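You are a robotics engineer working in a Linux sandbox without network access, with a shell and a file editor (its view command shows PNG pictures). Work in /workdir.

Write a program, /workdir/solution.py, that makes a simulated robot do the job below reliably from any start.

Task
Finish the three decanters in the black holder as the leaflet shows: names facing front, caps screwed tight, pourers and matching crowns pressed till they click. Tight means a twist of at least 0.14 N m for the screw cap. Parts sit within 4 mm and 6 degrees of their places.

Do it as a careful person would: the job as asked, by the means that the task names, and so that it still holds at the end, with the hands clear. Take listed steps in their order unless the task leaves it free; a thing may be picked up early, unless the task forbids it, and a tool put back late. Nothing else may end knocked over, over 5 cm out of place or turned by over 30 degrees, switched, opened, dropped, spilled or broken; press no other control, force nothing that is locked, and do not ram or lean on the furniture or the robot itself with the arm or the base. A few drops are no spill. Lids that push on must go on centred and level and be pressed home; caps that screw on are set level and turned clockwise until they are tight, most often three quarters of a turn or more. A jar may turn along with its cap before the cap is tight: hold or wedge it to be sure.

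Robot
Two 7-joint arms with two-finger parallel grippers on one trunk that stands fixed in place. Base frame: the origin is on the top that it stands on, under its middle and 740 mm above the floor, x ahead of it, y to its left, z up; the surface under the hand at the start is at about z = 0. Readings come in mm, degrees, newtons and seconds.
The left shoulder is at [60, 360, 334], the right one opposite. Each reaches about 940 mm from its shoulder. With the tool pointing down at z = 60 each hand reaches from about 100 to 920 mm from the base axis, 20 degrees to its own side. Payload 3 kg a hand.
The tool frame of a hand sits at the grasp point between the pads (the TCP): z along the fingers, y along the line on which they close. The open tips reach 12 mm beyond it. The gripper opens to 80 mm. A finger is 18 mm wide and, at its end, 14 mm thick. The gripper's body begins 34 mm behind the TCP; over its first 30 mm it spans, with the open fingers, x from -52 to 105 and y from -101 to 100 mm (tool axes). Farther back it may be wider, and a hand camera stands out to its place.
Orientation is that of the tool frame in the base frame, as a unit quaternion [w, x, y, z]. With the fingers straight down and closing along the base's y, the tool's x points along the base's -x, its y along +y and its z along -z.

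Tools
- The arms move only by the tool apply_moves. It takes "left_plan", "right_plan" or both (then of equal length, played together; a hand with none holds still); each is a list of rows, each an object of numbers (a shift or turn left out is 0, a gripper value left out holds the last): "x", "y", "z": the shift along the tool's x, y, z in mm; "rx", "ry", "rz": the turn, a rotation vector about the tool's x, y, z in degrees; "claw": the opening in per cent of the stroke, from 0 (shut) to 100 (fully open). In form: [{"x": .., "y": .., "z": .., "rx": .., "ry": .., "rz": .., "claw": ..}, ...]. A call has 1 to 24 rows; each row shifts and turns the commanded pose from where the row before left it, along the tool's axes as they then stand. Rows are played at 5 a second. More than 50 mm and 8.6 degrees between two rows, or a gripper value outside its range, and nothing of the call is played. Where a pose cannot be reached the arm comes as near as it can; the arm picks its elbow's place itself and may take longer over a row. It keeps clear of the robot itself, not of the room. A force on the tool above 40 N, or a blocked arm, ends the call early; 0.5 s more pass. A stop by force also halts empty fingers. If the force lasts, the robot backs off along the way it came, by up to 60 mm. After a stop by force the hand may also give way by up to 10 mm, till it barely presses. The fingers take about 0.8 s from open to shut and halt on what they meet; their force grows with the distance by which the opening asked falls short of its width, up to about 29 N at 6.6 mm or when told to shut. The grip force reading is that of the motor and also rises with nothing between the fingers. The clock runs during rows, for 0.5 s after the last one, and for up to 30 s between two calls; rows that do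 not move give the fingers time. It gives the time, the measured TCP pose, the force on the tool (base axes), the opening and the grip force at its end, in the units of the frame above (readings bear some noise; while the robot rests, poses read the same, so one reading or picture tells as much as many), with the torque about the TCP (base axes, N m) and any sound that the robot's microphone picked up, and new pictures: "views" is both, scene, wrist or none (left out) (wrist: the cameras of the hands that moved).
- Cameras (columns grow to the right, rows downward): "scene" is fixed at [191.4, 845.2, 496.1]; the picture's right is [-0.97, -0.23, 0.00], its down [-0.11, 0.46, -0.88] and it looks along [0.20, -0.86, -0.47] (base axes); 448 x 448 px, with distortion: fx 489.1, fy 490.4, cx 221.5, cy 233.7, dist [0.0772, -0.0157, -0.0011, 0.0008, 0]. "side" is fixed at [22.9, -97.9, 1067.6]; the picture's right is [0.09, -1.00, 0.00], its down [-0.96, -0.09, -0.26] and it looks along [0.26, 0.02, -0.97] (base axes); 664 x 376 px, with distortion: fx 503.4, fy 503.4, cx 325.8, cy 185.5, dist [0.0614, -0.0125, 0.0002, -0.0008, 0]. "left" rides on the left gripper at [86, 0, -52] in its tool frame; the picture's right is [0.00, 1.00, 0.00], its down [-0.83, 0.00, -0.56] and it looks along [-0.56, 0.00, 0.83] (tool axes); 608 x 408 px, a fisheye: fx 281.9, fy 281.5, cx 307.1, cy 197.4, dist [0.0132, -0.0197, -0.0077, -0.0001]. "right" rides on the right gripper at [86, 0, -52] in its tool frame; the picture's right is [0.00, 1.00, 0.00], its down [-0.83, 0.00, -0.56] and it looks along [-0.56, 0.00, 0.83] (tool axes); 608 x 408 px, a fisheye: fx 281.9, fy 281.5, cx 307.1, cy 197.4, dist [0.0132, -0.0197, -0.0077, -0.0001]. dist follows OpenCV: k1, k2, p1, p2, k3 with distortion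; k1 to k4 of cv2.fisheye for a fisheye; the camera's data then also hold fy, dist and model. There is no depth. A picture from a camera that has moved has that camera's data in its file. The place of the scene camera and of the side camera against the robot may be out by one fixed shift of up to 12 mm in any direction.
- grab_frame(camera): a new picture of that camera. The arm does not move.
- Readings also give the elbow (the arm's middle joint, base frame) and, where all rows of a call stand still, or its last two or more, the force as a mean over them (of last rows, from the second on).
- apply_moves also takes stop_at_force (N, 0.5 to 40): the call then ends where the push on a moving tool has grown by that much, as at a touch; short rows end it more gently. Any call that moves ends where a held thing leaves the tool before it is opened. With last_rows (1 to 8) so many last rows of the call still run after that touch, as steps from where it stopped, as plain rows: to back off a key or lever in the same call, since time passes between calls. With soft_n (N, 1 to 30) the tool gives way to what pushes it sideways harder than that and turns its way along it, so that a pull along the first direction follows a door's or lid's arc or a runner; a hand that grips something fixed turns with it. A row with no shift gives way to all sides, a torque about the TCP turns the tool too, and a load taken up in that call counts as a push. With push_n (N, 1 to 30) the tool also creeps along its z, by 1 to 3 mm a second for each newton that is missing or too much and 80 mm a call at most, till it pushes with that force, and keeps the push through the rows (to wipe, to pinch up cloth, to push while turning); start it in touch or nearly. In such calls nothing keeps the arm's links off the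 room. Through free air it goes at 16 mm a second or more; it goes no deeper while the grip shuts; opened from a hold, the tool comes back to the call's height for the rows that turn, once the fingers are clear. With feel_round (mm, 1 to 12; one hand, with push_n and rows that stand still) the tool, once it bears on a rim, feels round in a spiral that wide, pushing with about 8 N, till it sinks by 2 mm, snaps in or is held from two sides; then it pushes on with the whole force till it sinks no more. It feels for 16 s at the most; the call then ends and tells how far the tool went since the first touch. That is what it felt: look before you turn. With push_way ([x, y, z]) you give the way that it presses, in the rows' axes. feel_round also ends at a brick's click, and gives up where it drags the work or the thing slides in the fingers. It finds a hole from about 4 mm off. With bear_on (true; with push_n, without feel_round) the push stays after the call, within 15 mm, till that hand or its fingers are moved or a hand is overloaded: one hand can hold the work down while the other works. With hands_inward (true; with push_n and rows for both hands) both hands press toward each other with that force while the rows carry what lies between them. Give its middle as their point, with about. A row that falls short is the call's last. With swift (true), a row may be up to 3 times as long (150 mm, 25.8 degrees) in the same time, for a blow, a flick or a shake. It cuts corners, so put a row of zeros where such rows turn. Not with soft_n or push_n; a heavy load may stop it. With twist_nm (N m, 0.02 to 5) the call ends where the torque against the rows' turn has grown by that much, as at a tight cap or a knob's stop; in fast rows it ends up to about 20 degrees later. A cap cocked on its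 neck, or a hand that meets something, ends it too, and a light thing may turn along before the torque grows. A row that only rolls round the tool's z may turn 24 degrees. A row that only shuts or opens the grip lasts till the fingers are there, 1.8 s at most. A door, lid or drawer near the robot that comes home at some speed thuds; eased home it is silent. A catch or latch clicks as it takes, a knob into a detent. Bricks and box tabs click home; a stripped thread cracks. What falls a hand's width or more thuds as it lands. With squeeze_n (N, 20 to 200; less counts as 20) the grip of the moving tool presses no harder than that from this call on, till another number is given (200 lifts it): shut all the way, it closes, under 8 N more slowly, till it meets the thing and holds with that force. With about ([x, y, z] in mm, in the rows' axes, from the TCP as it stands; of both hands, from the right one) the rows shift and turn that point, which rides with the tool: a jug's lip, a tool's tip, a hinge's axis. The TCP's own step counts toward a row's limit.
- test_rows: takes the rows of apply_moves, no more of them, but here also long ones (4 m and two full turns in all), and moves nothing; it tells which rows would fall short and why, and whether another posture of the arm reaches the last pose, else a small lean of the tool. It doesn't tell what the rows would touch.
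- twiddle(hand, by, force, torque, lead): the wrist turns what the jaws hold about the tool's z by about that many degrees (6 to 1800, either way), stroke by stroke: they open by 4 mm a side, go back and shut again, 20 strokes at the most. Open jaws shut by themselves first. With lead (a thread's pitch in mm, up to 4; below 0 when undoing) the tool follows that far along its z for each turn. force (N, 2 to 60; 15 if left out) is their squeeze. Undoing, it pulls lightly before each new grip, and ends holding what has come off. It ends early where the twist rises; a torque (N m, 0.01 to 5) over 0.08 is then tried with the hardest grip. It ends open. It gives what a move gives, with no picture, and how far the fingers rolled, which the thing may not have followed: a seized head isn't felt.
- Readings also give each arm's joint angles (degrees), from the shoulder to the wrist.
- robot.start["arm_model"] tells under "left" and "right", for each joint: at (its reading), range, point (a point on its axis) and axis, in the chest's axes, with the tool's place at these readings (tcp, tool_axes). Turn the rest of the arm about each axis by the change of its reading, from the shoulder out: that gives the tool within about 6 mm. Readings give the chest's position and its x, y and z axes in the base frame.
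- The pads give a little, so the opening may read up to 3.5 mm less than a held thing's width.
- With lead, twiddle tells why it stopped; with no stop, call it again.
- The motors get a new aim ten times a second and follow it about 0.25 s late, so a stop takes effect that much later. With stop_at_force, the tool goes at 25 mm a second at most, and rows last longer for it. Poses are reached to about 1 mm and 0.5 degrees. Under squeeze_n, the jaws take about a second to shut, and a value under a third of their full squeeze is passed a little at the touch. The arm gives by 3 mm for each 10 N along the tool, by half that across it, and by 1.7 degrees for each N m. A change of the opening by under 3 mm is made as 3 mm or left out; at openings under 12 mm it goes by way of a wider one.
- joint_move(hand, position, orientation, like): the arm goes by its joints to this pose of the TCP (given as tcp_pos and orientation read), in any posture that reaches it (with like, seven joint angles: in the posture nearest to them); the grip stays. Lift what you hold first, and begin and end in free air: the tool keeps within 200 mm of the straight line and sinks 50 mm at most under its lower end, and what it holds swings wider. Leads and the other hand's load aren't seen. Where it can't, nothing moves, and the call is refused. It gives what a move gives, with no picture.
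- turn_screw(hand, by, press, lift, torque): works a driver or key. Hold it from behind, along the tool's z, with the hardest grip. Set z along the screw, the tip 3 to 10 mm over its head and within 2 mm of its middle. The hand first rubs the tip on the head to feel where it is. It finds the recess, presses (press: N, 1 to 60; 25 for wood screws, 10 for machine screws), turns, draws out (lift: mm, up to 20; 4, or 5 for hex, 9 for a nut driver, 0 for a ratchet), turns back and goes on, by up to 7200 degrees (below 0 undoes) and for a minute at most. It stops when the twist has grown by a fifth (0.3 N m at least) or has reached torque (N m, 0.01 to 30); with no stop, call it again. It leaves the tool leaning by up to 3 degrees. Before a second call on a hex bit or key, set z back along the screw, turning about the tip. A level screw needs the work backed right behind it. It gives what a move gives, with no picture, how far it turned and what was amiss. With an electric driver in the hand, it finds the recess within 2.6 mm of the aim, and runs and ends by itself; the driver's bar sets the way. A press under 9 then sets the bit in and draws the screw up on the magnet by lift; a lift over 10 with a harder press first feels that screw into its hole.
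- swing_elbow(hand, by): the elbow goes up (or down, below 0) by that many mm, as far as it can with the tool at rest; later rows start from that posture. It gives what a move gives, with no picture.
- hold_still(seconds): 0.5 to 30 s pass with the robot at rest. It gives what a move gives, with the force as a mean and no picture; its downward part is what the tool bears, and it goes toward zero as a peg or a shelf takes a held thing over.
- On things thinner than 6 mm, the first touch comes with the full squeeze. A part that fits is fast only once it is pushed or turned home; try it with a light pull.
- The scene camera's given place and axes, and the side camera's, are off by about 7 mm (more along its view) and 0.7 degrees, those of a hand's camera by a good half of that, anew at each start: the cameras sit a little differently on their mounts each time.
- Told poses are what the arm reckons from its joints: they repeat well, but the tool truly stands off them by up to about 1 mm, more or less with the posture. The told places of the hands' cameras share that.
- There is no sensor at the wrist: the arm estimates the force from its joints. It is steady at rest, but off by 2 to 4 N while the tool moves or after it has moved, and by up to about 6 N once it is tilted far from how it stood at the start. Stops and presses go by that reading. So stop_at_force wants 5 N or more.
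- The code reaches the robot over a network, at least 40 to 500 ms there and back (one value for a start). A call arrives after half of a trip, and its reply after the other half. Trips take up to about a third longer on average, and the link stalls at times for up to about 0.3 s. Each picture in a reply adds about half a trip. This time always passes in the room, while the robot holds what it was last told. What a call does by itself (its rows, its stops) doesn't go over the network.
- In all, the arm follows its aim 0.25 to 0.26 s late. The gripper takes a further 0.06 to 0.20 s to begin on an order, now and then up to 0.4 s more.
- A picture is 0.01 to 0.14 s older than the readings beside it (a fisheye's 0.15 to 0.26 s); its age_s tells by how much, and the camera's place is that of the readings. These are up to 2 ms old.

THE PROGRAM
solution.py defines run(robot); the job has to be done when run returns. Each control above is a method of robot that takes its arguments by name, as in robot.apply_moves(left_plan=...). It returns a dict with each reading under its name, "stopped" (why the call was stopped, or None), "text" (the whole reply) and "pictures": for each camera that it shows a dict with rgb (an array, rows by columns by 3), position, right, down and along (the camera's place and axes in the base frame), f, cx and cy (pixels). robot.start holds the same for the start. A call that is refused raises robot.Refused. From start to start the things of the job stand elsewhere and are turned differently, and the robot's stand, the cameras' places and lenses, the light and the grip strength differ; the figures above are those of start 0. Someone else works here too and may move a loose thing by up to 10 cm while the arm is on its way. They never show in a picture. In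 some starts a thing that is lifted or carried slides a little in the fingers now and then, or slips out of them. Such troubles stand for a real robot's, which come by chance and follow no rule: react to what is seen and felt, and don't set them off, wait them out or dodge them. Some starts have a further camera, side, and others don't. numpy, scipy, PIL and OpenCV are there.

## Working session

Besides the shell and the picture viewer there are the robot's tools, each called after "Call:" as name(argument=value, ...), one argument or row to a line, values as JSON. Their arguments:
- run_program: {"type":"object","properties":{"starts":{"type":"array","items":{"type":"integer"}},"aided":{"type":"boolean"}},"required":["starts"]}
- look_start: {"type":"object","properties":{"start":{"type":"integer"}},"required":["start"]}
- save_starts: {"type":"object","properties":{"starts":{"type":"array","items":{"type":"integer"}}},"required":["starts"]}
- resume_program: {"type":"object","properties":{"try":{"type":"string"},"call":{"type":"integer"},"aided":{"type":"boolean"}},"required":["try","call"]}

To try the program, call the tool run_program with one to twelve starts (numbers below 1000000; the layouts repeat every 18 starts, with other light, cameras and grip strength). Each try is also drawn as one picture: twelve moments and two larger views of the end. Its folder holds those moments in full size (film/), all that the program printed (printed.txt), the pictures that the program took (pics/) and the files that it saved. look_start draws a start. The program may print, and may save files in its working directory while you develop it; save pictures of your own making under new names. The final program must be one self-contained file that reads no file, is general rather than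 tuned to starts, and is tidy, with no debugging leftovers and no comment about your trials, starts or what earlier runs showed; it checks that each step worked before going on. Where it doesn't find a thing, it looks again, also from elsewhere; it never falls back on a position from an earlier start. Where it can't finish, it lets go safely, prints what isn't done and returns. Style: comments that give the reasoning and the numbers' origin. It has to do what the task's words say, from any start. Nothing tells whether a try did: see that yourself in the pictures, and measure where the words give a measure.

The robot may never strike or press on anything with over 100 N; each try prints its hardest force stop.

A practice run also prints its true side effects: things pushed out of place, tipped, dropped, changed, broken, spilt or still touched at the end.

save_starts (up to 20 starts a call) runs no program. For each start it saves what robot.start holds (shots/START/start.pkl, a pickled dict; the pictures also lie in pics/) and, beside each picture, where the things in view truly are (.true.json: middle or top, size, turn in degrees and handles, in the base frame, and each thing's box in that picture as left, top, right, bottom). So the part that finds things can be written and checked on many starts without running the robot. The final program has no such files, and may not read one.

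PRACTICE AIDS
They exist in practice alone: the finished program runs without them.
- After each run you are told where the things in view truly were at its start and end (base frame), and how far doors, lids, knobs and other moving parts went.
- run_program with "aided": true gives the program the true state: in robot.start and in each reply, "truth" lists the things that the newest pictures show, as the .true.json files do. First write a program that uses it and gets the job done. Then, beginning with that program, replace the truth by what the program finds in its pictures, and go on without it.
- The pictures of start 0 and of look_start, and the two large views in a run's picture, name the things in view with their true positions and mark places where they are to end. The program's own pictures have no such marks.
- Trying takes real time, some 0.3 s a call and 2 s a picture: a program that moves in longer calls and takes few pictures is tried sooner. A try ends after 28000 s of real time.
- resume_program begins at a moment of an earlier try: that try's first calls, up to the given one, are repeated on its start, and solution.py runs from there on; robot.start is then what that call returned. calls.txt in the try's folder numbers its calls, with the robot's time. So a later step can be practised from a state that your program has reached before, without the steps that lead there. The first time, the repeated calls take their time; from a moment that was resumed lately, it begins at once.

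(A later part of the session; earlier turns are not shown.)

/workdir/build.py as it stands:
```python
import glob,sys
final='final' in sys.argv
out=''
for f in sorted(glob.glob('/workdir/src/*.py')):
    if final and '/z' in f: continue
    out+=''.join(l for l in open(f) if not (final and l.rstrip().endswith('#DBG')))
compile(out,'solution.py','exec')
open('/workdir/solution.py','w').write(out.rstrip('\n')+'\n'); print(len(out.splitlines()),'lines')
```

View /workdir/tmp/front_check.png

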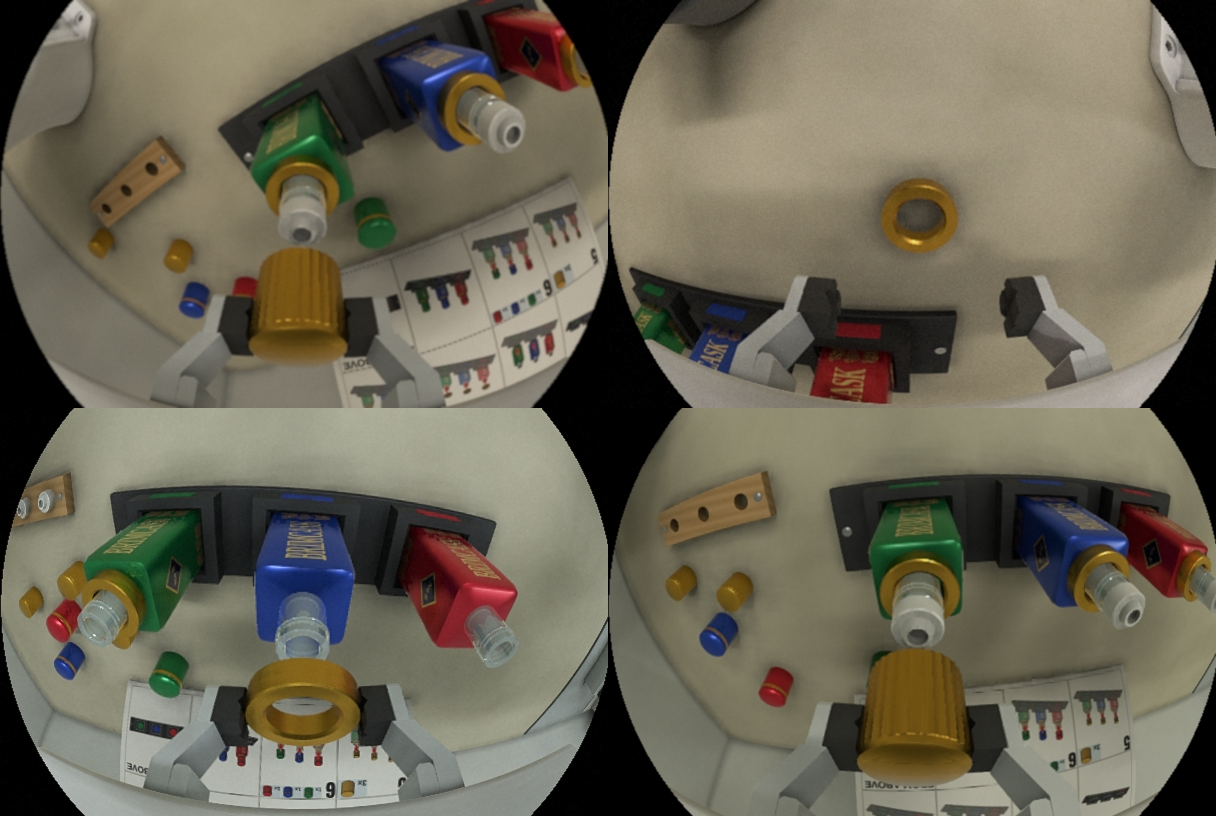

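Call:
run_program(
  starts=[112,113,114,115,116,117],
)

```text
start 112: the program ran to its end; ended at 963 s after 530 calls; force stops 0; side effects: none; picture: runs/038_start112/film.png
truly, at the start (base frame, mm): red decanter middle [476.0, 349.0, 68.0], turned -70.0 degrees; neck collar middle [496.0, 271.0, 6.0], turned -127.0 degrees; blue decanter middle [385.0, 235.0, 68.0], turned 3.0 degrees; neck collar middle [452.0, 179.0, 6.0], turned -171.0 degrees; green decanter middle [312.0, 347.0, 68.0], turned -39.0 degrees; neck collar middle [379.0, 69.0, 6.0], turned -177.0 degrees; pourer middle [245.0, -215.0, 15.0], turned -90.0 degrees; screw cap middle [337.0, -167.0, 18.0], turned -97.0 degrees; red crown middle [442.0, -261.0, 24.0], turned -85.0 degrees; pourer middle [245.0, -270.0, 15.0], turned -90.0 degrees; screw cap middle [376.0, -292.0, 18.0], turned -95.0 degrees; blue crown middle [444.0, -354.0, 24.0], turned -79.0 degrees; pourer middle [245.0, -325.0, 15.0], turned -90.0 degrees; screw cap middle [367.0, -373.0, 18.0], turned -96.0 degrees; green crown middle [475.0, -149.0, 24.0], turned 168.0 degrees; decanter leaflet middle [620.0, 8.0, 133.0], turned -89.0 degrees
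truly, at the end (base frame, mm): red decanter middle [295.0, 170.0, 76.0], turned 90.0 degrees; neck collar middle [294.0, -49.0, 120.0], turned -152.0 degrees; blue decanter middle [295.0, 60.0, 76.0], turned -88.0 degrees; neck collar middle [295.0, 60.0, 120.0], turned -18.0 degrees; green decanter middle [295.0, -50.0, 76.0], turned 91.0 degrees; neck collar middle [295.0, 171.0, 120.0], turned 123.0 degrees; pourer middle [295.0, -50.0, 145.0], turned -27.0 degrees; screw cap middle [295.0, -50.0, 145.0], turned 24.0 degrees; red crown middle [295.0, 170.0, 150.0], turned 4.0 degrees; pourer middle [295.0, 60.0, 145.0], turned 153.0 degrees; screw cap middle [295.0, 60.0, 145.0], turned -3.0 degrees; blue crown middle [295.0, 60.0, 150.0], turned 41.0 degrees; pourer middle [295.0, 170.0, 145.0], turned -150.0 degrees; screw cap middle [295.0, 170.0, 145.0], turned 54.0 degrees; green crown middle [295.0, -50.0, 150.0], turned 48.0 degrees
done

start 113: the program ran to its end; ended at 919 s after 503 calls; force stops 0; side effects: none; picture: runs/038_start113/film.png
truly, at the start (base frame, mm): red decanter middle [433.0, 359.0, 68.0], turned -107.0 degrees; neck collar middle [193.0, -19.0, 6.0], turned 87.0 degrees; blue decanter middle [185.0, 179.0, 68.0], turned -17.0 degrees; neck collar middle [200.0, -248.0, 6.0], turned -22.0 degrees; green decanter middle [381.0, 234.0, 68.0], turned 55.0 degrees; neck collar middle [209.0, -154.0, 6.0], turned -42.0 degrees; pourer middle [245.0, -315.0, 15.0], turned -90.0 degrees; screw cap middle [342.0, -311.0, 18.0], turned 167.0 degrees; red crown middle [505.0, -245.0, 24.0], turned -57.0 degrees; pourer middle [245.0, -370.0, 15.0], turned -90.0 degrees; screw cap middle [403.0, -393.0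, 18.0], turned -115.0 degrees; blue crown middle [505.0, -340.0, 24.0], turned -57.0 degrees; pourer middle [245.0, -425.0, 15.0], turned -90.0 degrees; screw cap middle [467.0, -453.0, 18.0], turned 63.0 degrees; green crown middle [369.0, -245.0, 24.0], turned -66.0 degrees; decanter leaflet middle [555.0, 94.0, 133.0], turned -87.0 degrees
truly, at the end (base frame, mm): red decanter middle [295.0, 70.0, 76.0], turned 91.0 degrees; neck collar middle [296.0, -149.0, 120.0], turned -61.0 degrees; blue decanter middle [295.0, -40.0, 76.0], turned -91.0 degrees; neck collar middle [295.0, 69.0, 120.0], turned -51.0 degrees; green decanter middle [295.0, -150.0, 76.0], turned -89.0 degrees; neck collar middle [295.0, -40.0, 120.0], turned -163.0 degrees; pourer middle [295.0, -150.0, 145.0], turned -179.0 degrees; screw cap middle [295.0, -150.0, 145.0], turned 168.0 degrees; red crown middle [295.0, 70.0, 150.0], turned 3.0 degrees; pourer middle [295.0, -40.0, 145.0], turned 149.0 degrees; screw cap middle [295.0, -40.0, 145.0], turned -25.0 degrees; blue crown middle [295.0, -40.0, 150.0], turned 63.0 degrees; pourer middle [295.0, 70.0, 145.0], turned 121.0 degrees; screw cap middle [295.0, 70.0, 145.0], turned 154.0 degrees; green crown middle [295.0, -150.0, 150.0], turned -96.0 degrees
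done

start 114: the program ran to its end; ended at 929 s after 498 calls; force stops 0; side effects: none; picture: runs/038_start114/film.png
truly, at the start (base frame, mm): red decanter middle [371.0, 422.0, 68.0], turned -81.0 degrees; neck collar middle [160.0, -51.0, 6.0], turned -78.0 degrees; blue decanter middle [191.0, 234.0, 68.0], turned -1.0 degrees; neck collar middle [209.0, -169.0, 6.0], turned -163.0 degrees; green decanter middle [314.0, 253.0, 68.0], turned -108.0 degrees; neck collar middle [397.0, -5.0, 6.0], turned -135.0 degrees; pourer middle [245.0, -265.0, 15.0], turned -90.0 degrees; screw cap middle [368.0, -227.0, 18.0], turned -105.0 degrees; red crown middle [494.0, -278.0, 24.0], turned 41.0 degrees; pourer middle [245.0, -320.0, 15.0], turned -90.0 degrees; screw cap middle [333.0, -344.0, 18.0], turned -88.0 degrees; blue crown middle [483.0, -393.0, 24.0], turned -101.0 degrees; pourer middle [245.0, -375.0, 15.0], turned -90.0 degrees; screw cap middle [363.0, -290.0, 18.0], turned -112.0 degrees; green crown middle [448.0, -196.0, 24.0], turned 43.0 degrees; decanter leaflet middle [617.0, 80.0, 133.0], turned -86.0 degrees
truly, at the end (base frame, mm): red decanter middle [295.0, 120.0, 76.0], turned 92.0 degrees; neck collar middle [295.0, 9.0, 120.0], turned 162.0 degrees; blue decanter middle [295.0, 10.0, 76.0], turned -91.0 degrees; neck collar middle [295.0, 119.0, 120.0], turned -71.0 degrees; green decanter middle [295.0, -100.0, 76.0], turned -89.0 degrees; neck collar middle [295.0, -100.0, 120.0], turned -73.0 degrees; pourer middle [295.0, -100.0, 145.0], turned -59.0 degrees; screw cap middle [295.0, -100.0, 145.0], turned -103.0 degrees; red crown middle [295.0, 120.0, 150.0], turned -139.0 degrees; pourer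 middle [295.0, 10.0, 145.0], turned 179.0 degrees; screw cap middle [295.0, 120.0, 145.0], turned 65.0 degrees; blue crown middle [295.0, 10.0, 150.0], turned -40.0 degrees; pourer middle [295.0, 120.0, 145.0], turned 151.0 degrees; screw cap middle [295.0, 10.0, 145.0], turned -109.0 degrees; green crown middle [295.0, -100.0, 150.0], turned 43.0 degrees
done

start 115: the program ran to its end; ended at 1095 s after 572 calls; force stops 0; side effects: none; picture: runs/038_start115/film.png
truly, at the start (base frame, mm): red decanter middle [302.0, 339.0, 68.0], turned -68.0 degrees; neck collar middle [137.0, 32.0, 6.0], turned -179.0 degrees; blue decanter middle [165.0, 219.0, 68.0], turned -161.0 degrees; neck collar middle [406.0, -261.0, 6.0], turned -41.0 degrees; green decanter middle [392.0, 224.0, 68.0], turned -120.0 degrees; neck collar middle [428.0, 36.0, 6.0], turned -38.0 degrees; pourer middle [245.0, -315.0, 15.0], turned -90.0 degrees; screw cap middle [376.0, -336.0, 18.0], turned -93.0 degrees; red crown middle [495.0, -254.0, 24.0], turned -54.0 degrees; pourer middle [245.0, -370.0, 15.0], turned -90.0 degrees; screw cap middle [318.0, -308.0, 18.0], turned 21.0 degrees; blue crown middle [446.0, -435.0, 24.0], turned -109.0 degrees; pourer middle [245.0, -425.0, 15.0], turned -90.0 degrees; screw cap middle [434.0, -372.0, 18.0], turned -5.0 degrees; green crown middle [400.0, -160.0, 24.0], turned -91.0 degrees; decanter leaflet middle [594.0, 26.0, 133.0], turned -87.0 degrees
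truly, at the end (base frame, mm): red decanter middle [295.0, 70.0, 76.0], turned -88.0 degrees; neck collar middle [295.0, -150.0, 120.0], turned 125.0 degrees; blue decanter middle [295.0, -40.0, 76.0], turned -89.0 degrees; neck collar middle [296.0, -41.0, 120.0], turned -9.0 degrees; green decanter middle [295.0, -150.0, 76.0], turned 92.0 degrees; neck collar middle [296.0, 70.0, 120.0], turned 101.0 degrees; pourer middle [295.0, -150.0, 145.0], turned -27.0 degrees; screw cap middle [295.0, -40.0, 145.0], turned 61.0 degrees; red crown middle [295.0, 70.0, 150.0], turned -24.0 degrees; pourer middle [295.0, -40.0, 145.0], turned 122.0 degrees; screw cap middle [295.0, -150.0, 145.0], turned -36.0 degrees; blue crown middle [295.0, -40.0, 150.0], turned 9.0 degrees; pourer middle [295.0, 70.0, 145.0], turned 123.0 degrees; screw cap middle [295.0, 70.0, 145.0], turned 57.0 degrees; green crown middle [295.0, -150.0, 150.0], turned -1.0 degrees
the collar has slipped out of the fingers
something has been moved near the collar
done

start 116: the program ran to its end; ended at 1009 s after 539 calls; force stops 0; side effects: none; picture: runs/038_start116/film.png
truly, at the start (base frame, mm): red decanter middle [367.0, 371.0, 68.0], turned -81.0 degrees; neck collar middle [178.0, -94.0, 6.0], turned 156.0 degrees; blue decanter middle [166.0, 237.0, 68.0], turned -19.0 degrees; neck collar middle [513.0, -316.0, 6.0], turned -177.0 degrees; green decanter middle [401.0, 191.0, 68.0], turned -138.0 degrees; neck collar middle [168.0, 94.0, 6.0], turned -123.0 degrees; pourer middle [245.0, -315.0, 15.0], turned -90.0 degrees; screw cap middle [356.0, -283.0, 18.0], turned -117.0 degrees; red crown middle [420.0, -341.0, 24.0], turned 75.0 degrees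; pourer middle [245.0, -370.0, 15.0], turned -90.0 degrees; screw cap middle [308.0, -377.0, 18.0], turned -98.0 degrees; blue crown middle [489.0, -429.0, 24.0], turned -121.0 degrees; pourer middle [245.0, -425.0, 15.0], turned -90.0 degrees; screw cap middle [352.0, -443.0, 18.0], turned 168.0 degrees; green crown middle [396.0, -168.0, 24.0], turned -125.0 degrees; decanter leaflet middle [628.0, -26.0, 133.0], turned -89.0 degrees
truly, at the end (base frame, mm): red decanter middle [295.0, 70.0, 76.0], turned -89.0 degrees; neck collar middle [295.0, -41.0, 120.0], turned 37.0 degrees; blue decanter middle [295.0, -41.0, 76.0], turned 90.0 degrees; neck collar middle [295.0, 69.0, 120.0], turned -130.0 degrees; green decanter middle [295.0, -150.0, 76.0], turned 92.0 degrees; neck collar middle [295.0, -150.0, 120.0], turned -20.0 degrees; pourer middle [295.0, -150.0, 145.0], turned -57.0 degrees; screw cap middle [295.0, -150.0, 145.0], turned 36.0 degrees; red crown middle [295.0, 70.0, 150.0], turned -165.0 degrees; pourer middle [295.0, -41.0, 145.0], turned 151.0 degrees; screw cap middle [295.0, -41.0, 145.0], turned -97.0 degrees; blue crown middle [295.0, -41.0, 150.0], turned -1.0 degrees; pourer middle [295.0, 70.0, 145.0], turned 151.0 degrees; screw cap middle [295.0, 70.0, 145.0], turned -97.0 degrees; green crown middle [295.0, -150.0, 150.0], turned -5.0 degrees
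something has been moved near the collar
done

start 117: the program ran to its end; ended at 1310 s after 664 calls; force stops 0; side effects: none; picture: runs/038_start117/film.png
truly, at the start (base frame, mm): red decanter middle [472.0, 418.0, 68.0], turned -88.0 degrees; neck collar middle [54.0, 151.0, 6.0], turned 153.0 degrees; blue decanter middle [226.0, 334.0, 68.0], turned 176.0 degrees; neck collar middle [199.0, -54.0, 6.0], turned 36.0 degrees; green decanter middle [307.0, 311.0, 68.0], turned -127.0 degrees; neck collar middle [437.0, 76.0, 6.0], turned 104.0 degrees; pourer middle [245.0, -215.0, 15.0], turned -90.0 degrees; screw cap middle [427.0, -156.0, 18.0], turned -56.0 degrees; red crown middle [480.0, -245.0, 24.0], turned -85.0 degrees; pourer middle [245.0, -270.0, 15.0], turned -90.0 degrees; screw cap middle [417.0, -299.0, 18.0], turned -120.0 degrees; blue crown middle [471.0, -382.0, 24.0], turned -54.0 degrees; pourer middle [245.0, -325.0, 15.0], turned -90.0 degrees; screw cap middle [350.0, -261.0, 18.0], turned -54.0 degrees; green crown middle [427.0, -38.0, 24.0], turned -81.0 degrees; decanter leaflet middle [628.0, 167.0, 133.0], turned -89.0 degrees
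truly, at the end (base frame, mm): red decanter middle [295.0, 170.0, 76.0], turned -88.0 degrees; neck collar middle [296.0, -49.0, 120.0], turned -115.0 degrees; blue decanter middle [295.0, 60.0, 76.0], turned -89.0 degrees; neck collar middle [295.0, 170.0, 120.0], turned 157.0 degrees; green decanter middle [295.0, -50.0, 76.0], turned -89.0 degrees; neck collar middle [295.0, 60.0, 120.0], turned 164.0 degrees; pourer middle [295.0, -50.0, 145.0], turned -148.0 degrees; screw cap middle [295.0, -50.0, 145.0], turned -113.0 degrees; red crown middle [295.0, 170.0, 150.0], turned 5.0 degrees; pourer middle [295.0, 60.0, 145.0], turned 151.0 degrees; screw cap middle [295.0, 170.0, 145.0], turned -90.0 degrees; blue crown middle [295.0, 60.0, 150.0], turned 66.0 degrees; pourer middle [295.0, 170.0, 145.0], turned -148.0 degrees; screw cap middle [295.0, 60.0, 145.0], turned 112.0 degrees; green crown middle [295.0, -50.0, 150.0], turned -141.0 degrees
the green decanter does not go on
something has been moved near the cap
done
```

```bash
cd /workdir; cmp solution.py tmp/final_036.py && echo same; cmp solution.py runs/038_start117/solution.py && echo same2; ls runs/038_start117/pics/*.png | sed 's/.*\///' | head -30 | tr '\n' ' '; echo; sed -n 40,130p runs/038_start117/calls.txt | awk '{printf "%s:%s:%s ",$1,$2,substr($4,1,5)}'; echo; ls runs/037_start107/pics/*.png | sed 's/.*\///' | sed -n 20,45p | tr '\n' ' '
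```

```text
same
same2
000_left.png 000_right.png 000_scene.png 000_side.png 007_left.png 011_left.png 014_left.png 021_right.png 024_right.png 028_right.png 032_right.png 035_right.png 039_right.png 043_right.png 051_left.png 054_left.png 058_left.png 062_left.png 071_right.png 083_right.png 178_right.png 182_right.png 189_left.png 194_left.png 202_right.png 214_right.png 224_right.png 227_right.png 234_left.png 245_left.png 
40:61.5:hold_ 41:61.7:grab_ 42:64.9:joint 43:66.1:hold_ 44:66.3:grab_ 45:69.6:joint 46:70.8:hold_ 47:71.0:grab_ 48:74.3:joint 49:75.5:hold_ 50:75.7:grab_ 51:107.7:joint 52:111.0:joint 53:113.8:joint 54:115.8:joint 55:117.9:apply 56:119.1:hold_ 57:119.3:grab_ 58:121.7:apply 59:123.2:apply 60:124.4:apply 61:125.7:apply 62:127.0:apply 63:127.9:apply 64:130.0:joint 65:131.9:joint 66:133.1:hold_ 67:133.3:grab_ 68:135.6:apply 69:136.5:apply 70:137.4:apply 71:139.3:apply 72:140.4:apply 73:141.7:apply 74:142.6:apply 75:143.5:apply 76:144.4:apply 77:146.3:apply 78:147.5:apply 79:148.9:apply 80:149.8:apply 81:150.8:apply 82:151.7:apply 83:153.6:apply 84:154.7:apply 85:156.0:apply 86:157.0:apply 87:157.9:apply 88:158.8:apply 89:160.7:apply 90:161.8:apply 91:163.1:apply 92:164.1:apply 93:165.0:apply 94:165.9:apply 95:167.8:apply 96:168.9:apply 97:170.2:apply 98:171.2:apply 99:172.3:apply 100:173.2:apply 101:174.1:apply 102:175.4:apply 103:176.3:apply 104:177.2:apply 105:178.1:apply 106:179.0:apply 107:180.9:apply 108:182.1:apply 109:183.4:apply 110:184.3:apply 111:185.5:apply 112:186.4:apply 113:187.4:apply 114:188.3:apply 115:189.2:apply 116:191.1:apply 117:192.2:apply 118:193.6:apply 119:194.5:apply 120:195.7:apply 121:196.6:apply 122:197.5:apply 123:198.4:apply 124:199.4:apply 125:201.3:apply 126:202.4:apply 127:203.7:apply 128:204.7:apply 129:205.9:apply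 130:206.8:apply 
086_right.png 096_right.png 101_right.png 108_right.png 120_right.png 130_right.png 133_right.png 140_left.png 150_left.png 167_left.png 171_left.png 180_right.png 191_right.png 195_right.png 204_right.png 210_right.png 223_right.png 227_right.png 232_right.png 237_right.png 241_right.png 245_right.png 250_right.png 256_right.png 269_right.png 272_right.png 
```

View /workdir/runs/038_start117/film.png

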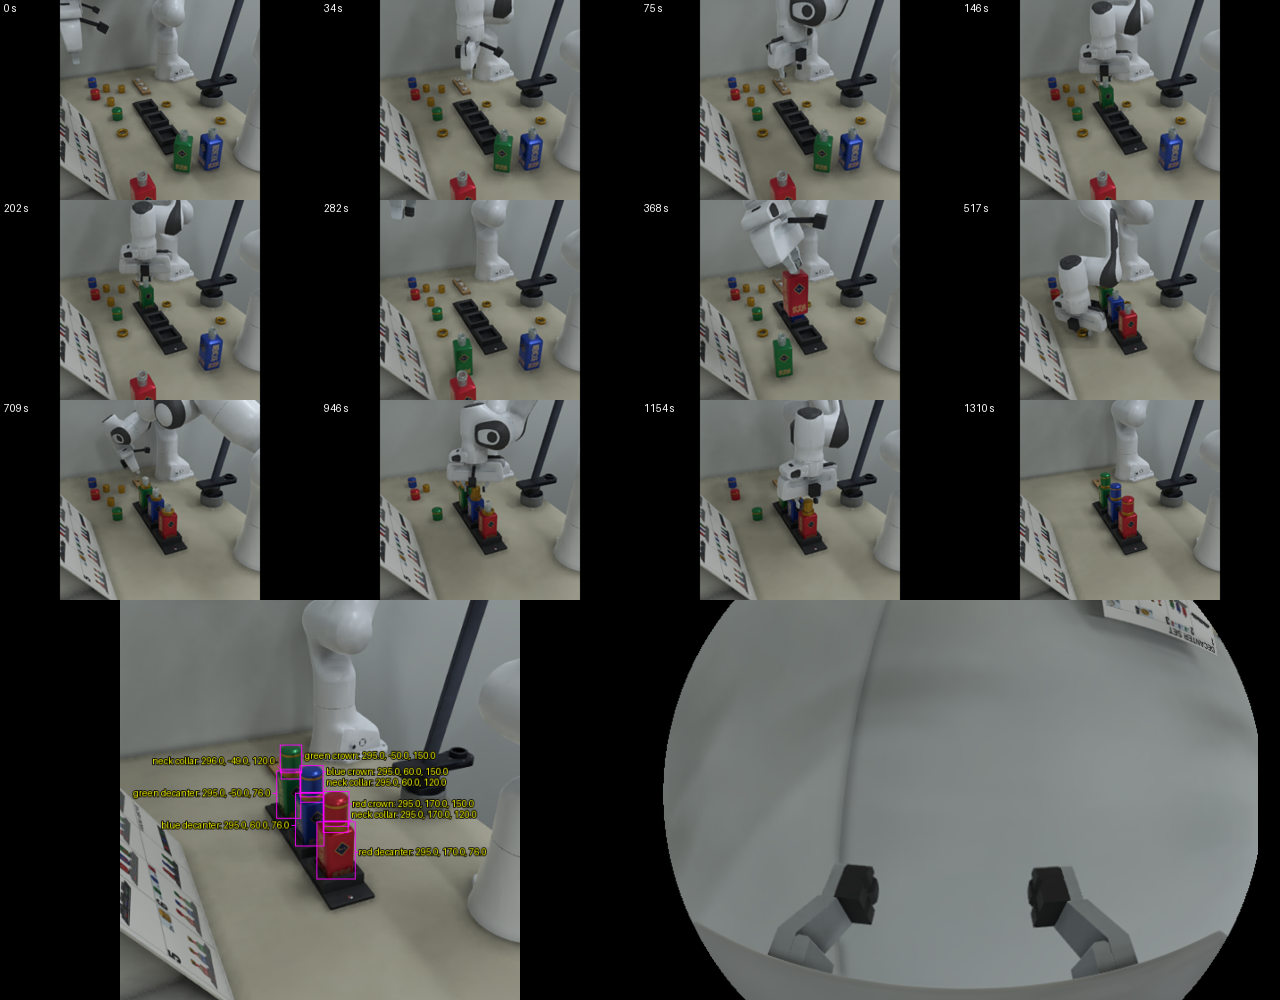

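```bash
cd /workdir; python3 - <<'EOF'
from PIL import Image
fs=['runs/038_start117/pics/071_right.png','runs/038_start117/pics/083_right.png','runs/037_start107/pics/204_right.png','runs/037_start107/pics/210_right.png','runs/037_start107/pics/223_right.png','runs/037_start107/pics/227_right.png']
ims=[Image.open(f).convert('RGB') for f in fs]
W,H=ims[0].size
o=Image.new('RGB',(2*W,3*H))
for i,m in enumerate(ims): o.paste(m,((i%2)*W,(i//2)*H))
o.save('tmp/setbacks.png')
EOF
sed -n 145,215p runs/037_start107/calls.txt | awk '{printf "%s:%s:%s ",$1,$2,substr($4,1,5)}'
```

```text
145:313.2:joint 146:315.4:joint 147:317.3:joint 148:318.6:apply 149:320.1:hold_ 150:320.6:grab_ 151:323.2:apply 152:324.9:apply 153:326.3:apply 154:328.4:apply 155:329.9:apply 156:330.9:apply 157:333.0:joint 158:335.2:joint 159:336.6:hold_ 160:337.0:grab_ 161:340.3:joint 162:341.7:hold_ 163:342.1:grab_ 164:344.7:apply 165:345.9:apply 166:347.1:apply 167:349.2:apply 168:351.9:apply 169:353.4:apply 170:355.1:apply 171:356.5:hold_ 172:356.9:grab_ 173:360.6:joint 174:363.0:joint 175:364.2:apply 176:365.6:hold_ 177:366.0:grab_ 178:368.7:apply 179:370.3:apply 180:371.7:apply 181:373.4:apply 182:375.1:apply 183:376.8:apply 184:379.1:joint 185:381.9:joint 186:384.8:joint 187:387.6:joint 188:389.0:hold_ 189:389.4:grab_ 190:392.7:joint 191:395.5:joint 192:396.9:hold_ 193:397.3:grab_ 194:400.0:joint 195:402.4:joint 196:403.8:hold_ 197:404.2:grab_ 198:408.6:joint 199:411.1:joint 200:413.7:joint 201:415.2:hold_ 202:415.6:grab_ 203:418.2:joint 204:420.4:joint 205:421.9:hold_ 206:422.3:grab_ 207:425.7:joint 208:427.2:hold_ 209:427.7:grab_ 210:431.3:joint 211:434.5:joint 212:437.7:joint 213:439.1:hold_ 214:439.5:grab_ 215:445.8:joint 
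```

View /workdir/tmp/setbacks.png

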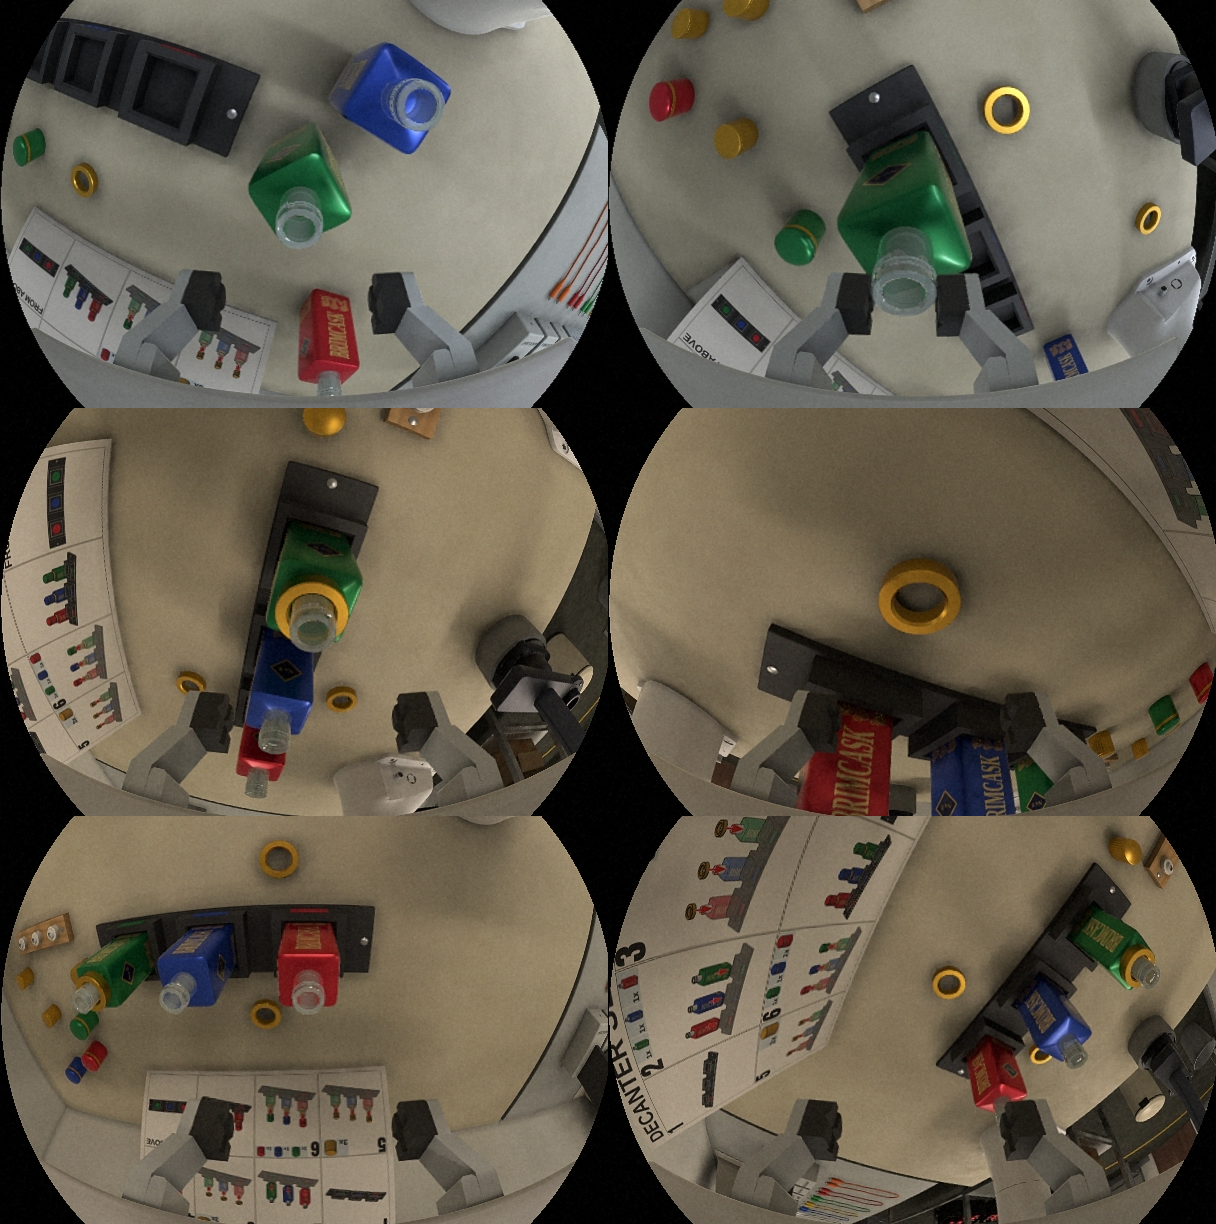

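```bash
cd /workdir; python3 build.py; ls src
```

```text
1793 lines
a_things.py
b_arm.py
c_vision.py
d_room.py
e_job.py
z_debug.py
```

Call:
run_program(
  starts=[117],
  aided=true,
)

```text
start 117: the program ran to its end; ended at 1140 s after 578 calls; force stops 0; side effects: none; picture: runs/039_start117/film.png
truly, at the start (base frame, mm): red decanter middle [472.0, 418.0, 68.0], turned -88.0 degrees; neck collar middle [54.0, 151.0, 6.0], turned 153.0 degrees; blue decanter middle [226.0, 334.0, 68.0], turned 176.0 degrees; neck collar middle [199.0, -54.0, 6.0], turned 36.0 degrees; green decanter middle [307.0, 311.0, 68.0], turned -127.0 degrees; neck collar middle [437.0, 76.0, 6.0], turned 104.0 degrees; pourer middle [245.0, -215.0, 15.0], turned -90.0 degrees; screw cap middle [427.0, -156.0, 18.0], turned -56.0 degrees; red crown middle [480.0, -245.0, 24.0], turned -85.0 degrees; pourer middle [245.0, -270.0, 15.0], turned -90.0 degrees; screw cap middle [417.0, -299.0, 18.0], turned -120.0 degrees; blue crown middle [471.0, -382.0, 24.0], turned -54.0 degrees; pourer middle [245.0, -325.0, 15.0], turned -90.0 degrees; screw cap middle [350.0, -261.0, 18.0], turned -54.0 degrees; green crown middle [427.0, -38.0, 24.0], turned -81.0 degrees; decanter leaflet middle [628.0, 167.0, 133.0], turned -89.0 degrees
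truly, at the end (base frame, mm): red decanter middle [295.0, 170.0, 76.0], turned -91.0 degrees; neck collar middle [295.0, 170.0, 120.0], turned 125.0 degrees; blue decanter middle [295.0, 60.0, 76.0], turned -89.0 degrees; neck collar middle [295.0, 61.0, 120.0], turned -144.0 degrees; green decanter middle [295.0, -50.0, 76.0], turned -88.0 degrees; neck collar middle [296.0, -50.0, 120.0], turned -44.0 degrees; pourer middle [295.0, -50.0, 145.0], turned 31.0 degrees; screw cap middle [295.0, -50.0, 145.0], turned -114.0 degrees; red crown middle [295.0, 170.0, 150.0], turned 5.0 degrees; pourer middle [295.0, 60.0, 145.0], turned 152.0 degrees; screw cap middle [295.0, 170.0, 145.0], turned 8.0 degrees; blue crown middle [295.0, 60.0, 150.0], turned 66.0 degrees; pourer middle [295.0, 170.0, 145.0], turned -152.0 degrees; screw cap middle [295.0, 60.0, 145.0], turned 113.0 degrees; green crown middle [295.0, -50.0, 150.0], turned -141.0 degrees
the collar has slipped out of the fingers
the fingers closed on 0.0 mm, which is not the collar
done
```

```bash
cd /workdir; cp tmp/final_036.py solution.py; d=$(ls -d runs/*_start117 | tail -1); echo $d; grep -v "^   \. " $d/log.txt | sed -n 1,75p | cut -c1-230
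```

```text
runs/039_start117
in place pourer 0.84 | at [244.9, -325.2, 15.1] true [245.0, -325.0, 15.0] yaw -90.0 tilt 0
in place pourer 0.90 | at [245.0, -270.2, 15.1] true [245.0, -270.0, 15.0] yaw -90.0 tilt 0
in place pourer 0.85 | at [245.0, -215.2, 15.1] true [245.0, -215.0, 15.0] yaw -90.0 tilt 0
search [('blue decanter', 0.77, [226.0, 334.0, 68.0]), ('blue decanter', 0.77, [226.0, 334.0, 68.0]), ('green decanter', 0.72, [307.0, 311.0, 68.0]), ('green decanter', 0.72, [307.0, 311.0, 68.0]), ('red decanter', 0.93, [472.0, 4
found red decanter named 3.1 | at [472.4, 417.3, 68.0] yaw 2.6 true [472.0, 418.0, 68.0] yaw -88.0 tilt 0
found blue decanter named 4.1 | at [225.9, 333.9, 68.0] yaw 86.3 true [226.0, 334.0, 68.0] yaw 176.0 tilt 0
found green decanter named 4.2 | at [306.9, 310.7, 68.0] yaw 143.2 true [307.0, 311.0, 68.0] yaw -127.0 tilt 0
search [('blue crown', 0.95, [471.0, -382.0, 24.0]), ('blue crown', 0.95, [471.0, -382.0, 24.0]), ('blue crown', 0.95, [471.0, -382.0, 24.0]), ('blue crown', 0.95, [471.0, -382.0, 24.0]), ('green crown', 0.94, [427.0, -38.0, 24.0]
found red crown named 0.0 | at [479.3, -244.6, 23.5] true [480.0, -245.0, 24.0] yaw -85.0 tilt 0
found blue crown named 0.0 | at [470.8, -382.5, 23.5] true [471.0, -382.0, 24.0] yaw -54.0 tilt 0
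found green crown named 0.0 | at [426.6, -37.6, 23.5] true [427.0, -38.0, 24.0] yaw -81.0 tilt 0
search [('cap', 0.71, [58.0, 149.0, 18.0]), ('cap', 0.63, [202.0, -51.0, 18.0]), ('cap', 1.0, [350.0, -261.0, 18.0]), ('cap', 1.0, [418.0, -299.0, 18.0]), ('cap', 1.0, [427.0, -156.0, 18.0]), ('cap', 0.68, [432.0, 75.0, 18.0]), ('
found cap named 0.0 | at [417.6, -299.2, 17.6] true [417.0, -299.0, 18.0] yaw -120.0 tilt 0
found collar named 0.0 | at [54.6, 150.1, 6.0] true [54.0, 151.0, 6.0] yaw 153.0 tilt 0
found collar named 0.0 | at [198.9, -54.1, 6.0] true [199.0, -54.0, 6.0] yaw 36.0 tilt 0
found collar named 0.0 | at [436.7, 75.5, 6.0] true [437.0, 76.0, 6.0] yaw 104.0 tilt 0
found cap named 0.0 | at [427.1, -156.3, 17.6] true [427.0, -156.0, 18.0] yaw -56.0 tilt 0
found cap named 0.0 | at [349.6, -261.4, 17.6] true [350.0, -261.0, 18.0] yaw -54.0 tilt 0
   cheapest 0.81
pick green decanter right yaw 25 lean -10 tilt 0 opening 56 | at [306.9, 310.7, 68.0] yaw 143.2 true [307.0, 311.0, 68.0] yaw -127.0 tilt 0
refit by [-0.6  0.   0. ] like 0.8789473684210526 | at [306.3, 310.8, 68.0] yaw 142.6 true [307.0, 311.0, 68.0] yaw -127.0 tilt 0
came down: off [-0.67  0.14  0.62]
   tight 96/100 [-0.1  0.4 -0.1]
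hold n 144 change [-0.1  0.4 -0.1] [-0.1 -0.1  0.7] like 0.7175925925925924 | at [294.1, -49.8, 123.2] yaw -179.4 true [295.0, -50.0, 123.0] yaw -89.0 tilt 0
came down: off [-0.35 -0.08  0.09]
touched at 8.0 rest 8 shift 0.0,0.0,0 off [-0.3  0.4] heard  | at [294.7, -50.1, 76.0] yaw -180.0 true [295.0, -50.0, 76.0] yaw -90.0 tilt 0
name 0.70
mounted green decanter like 0.9138251517382739 | at [294.9, -49.7, 76.0] yaw -0.1 true [295.0, -50.0, 76.0] yaw -90.0 tilt 0
   cheapest 2.01
pick blue decanter right yaw 155 lean 20 tilt 0 opening 56 | at [225.9, 333.9, 68.0] yaw 86.3 true [226.0, 334.0, 68.0] yaw 176.0 tilt 0
refit by [ 0.6  0.  -0. ] like 0.86328125 | at [226.5, 333.9, 68.0] yaw 85.9 true [226.0, 334.0, 68.0] yaw 176.0 tilt 0
came down: off [-0.01  0.19 -0.05]
   tight 120/123 [-0.6  0.5 -0.6]
hold n 180 change [-0.6  0.5 -0.6] [-0.  -0.3  0.1] like 0.8885350318471339 | at [295.7, 59.8, 122.1] yaw -179.7 true [295.0, 60.0, 123.0] yaw -89.0 tilt 0
came down: off [-0.3  -0.33  0.36]
touched at 7.7 rest 8 shift 0.0,0.0,0 off [0.4 0.1] heard  | at [295.0, 59.5, 75.7] yaw 179.8 true [294.0, 59.0, 76.0] yaw -90.0 tilt 0
name 1.23
mounted blue decanter like 0.9757321349300427 | at [294.9, 59.7, 76.0] yaw -0.1 true [295.0, 60.0, 76.0] yaw -90.0 tilt 0
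   cheapest 3.25
pick red decanter left yaw -35 lean -25 tilt 0 opening 56 | at [472.4, 417.3, 68.0] yaw 2.6 true [472.0, 418.0, 68.0] yaw -88.0 tilt 0
refit by [-0.5  1.  -0. ] like 0.8072916666666666 | at [472.0, 418.3, 68.0] yaw 2.0 true [472.0, 418.0, 68.0] yaw -88.0 tilt 0
came down: off [-0.39  0.38 -0.18]
   tight 80/80 [-0.3  0.  -0. ]
hold n 120 change [-0.3  0.  -0. ] [0.1 0.1 0.2] like 0.8488372093023255 | at [295.2, 170.3, 123.6] yaw 0.2 true [296.0, 170.0, 124.0] yaw -90.0 tilt 0
came down: off [ 0.4  -0.54  0.09]
touched at 8.1 rest 8 shift 0.0,0.0,0 off [-0.2 -0.1] heard  | at [295.2, 169.9, 76.1] yaw 0.3 true [296.0, 169.0, 76.0] yaw -90.0 tilt 0
name 0.73
mounted red decanter like 0.855335574652586 | at [294.8, 169.9, 76.0] yaw 0.1 true [295.0, 169.0, 76.0] yaw -90.0 tilt 0
   cheapest 6.62
pick collar right yaw -0 lean -25 tilt 0 opening 62 | at [54.6, 150.1, 6.0] true [54.0, 151.0, 6.0] yaw 153.0 tilt 0
refit by [-0.8  0.5  0. ] like 1.0 | at [53.8, 150.6, 6.0] true [54.0, 151.0, 6.0] yaw 153.0 tilt 0
came down: off [-0.    0.07 -0.38]
SETBACK the collar has slipped out of the fingers | at [53.5, 150.3, 53.4] true [55.0, 150.0, 6.0] yaw 164.0 tilt 0
search [('collar', 1.0, [56.0, 150.0, 6.0])]
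examined collar in 2 views: tilt 0 az 0 like 1.0 | at [57.6, 150.1, 6.0] true [55.0, 150.0, 6.0] yaw 164.0 tilt 0
   cheapest 6.25
pick collar right yaw -0 lean -25 tilt 0 opening 62 | at [57.6, 150.1, 6.0] true [55.0, 150.0, 6.0] yaw 164.0 tilt 0
refit by [-2.9  0.1  0. ] like 1.0 | at [54.7, 150.2, 6.0] true [55.0, 150.0, 6.0] yaw 164.0 tilt 0
came down: off [0.04 0.1  0.02]
SETBACK the fingers closed on 0.0 mm, which is not the collar
search [('collar', 1.0, [108.0, 187.0, 6.0])]
examined collar in 2 views: tilt 0 az 0 like 1.0 | at [107.9, 186.9, 6.0] true [107.0, 187.0, 6.0] yaw 166.0 tilt 0
   cheapest 1.11
pick collar right yaw 155 lean 15 tilt 0 opening 62 | at [107.9, 186.9, 6.0] true [107.0, 187.0, 6.0] yaw 166.0 tilt 0
refit by [-0.  -0.4  0. ] like 1.0 | at [107.9, 186.5, 6.0] true [107.0, 187.0, 6.0] yaw 166.0 tilt 0
came down: off [ 0.84 -0.77  0.08]
   tight 73/73 [-0.2  0.4 -0.2]
hold n 110 change [-0.2  0.4 -0.2] [-0.  0. -0.] like 1.0 | at [294.5, 170.0, 173.8] true [295.0, 171.0, 174.0] yaw 128.0 tilt 0
seat moved [ 0.71 -0.89] | at [295.5, 169.0, 76.0] yaw 0.0 true [295.0, 169.0, 76.0] yaw -90.0 tilt 0
came down: off [-0.38 -0.07  0.41]
touched at 113.6 rest 114 shift 0.0,0.0,0 off [ 0.5 -0.3] heard  | at [295.5, 169.5, 119.6] true [295.0, 170.0, 120.0] yaw 128.0 tilt 0
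mounted collar like 0.9583333333333333 | at [295.5, 169.0, 120.0] true [295.0, 170.0, 120.0] yaw 128.0 tilt 0
   cheapest 0.43
pick collar left yaw 40 lean -5 tilt 0 opening 62 | at [436.7, 75.5, 6.0] true [437.0, 76.0, 6.0] yaw 104.0 tilt 0
refit by [-0.5 -0.3  0. ] like 1.0 | at [436.2, 75.3, 6.0] true [437.0, 76.0, 6.0] yaw 104.0 tilt 0
```

```bash
cd /workdir; cmp solution.py runs/038_start117/solution.py && echo identical; grep -c DBG solution.py
```

```text
identical
0
```

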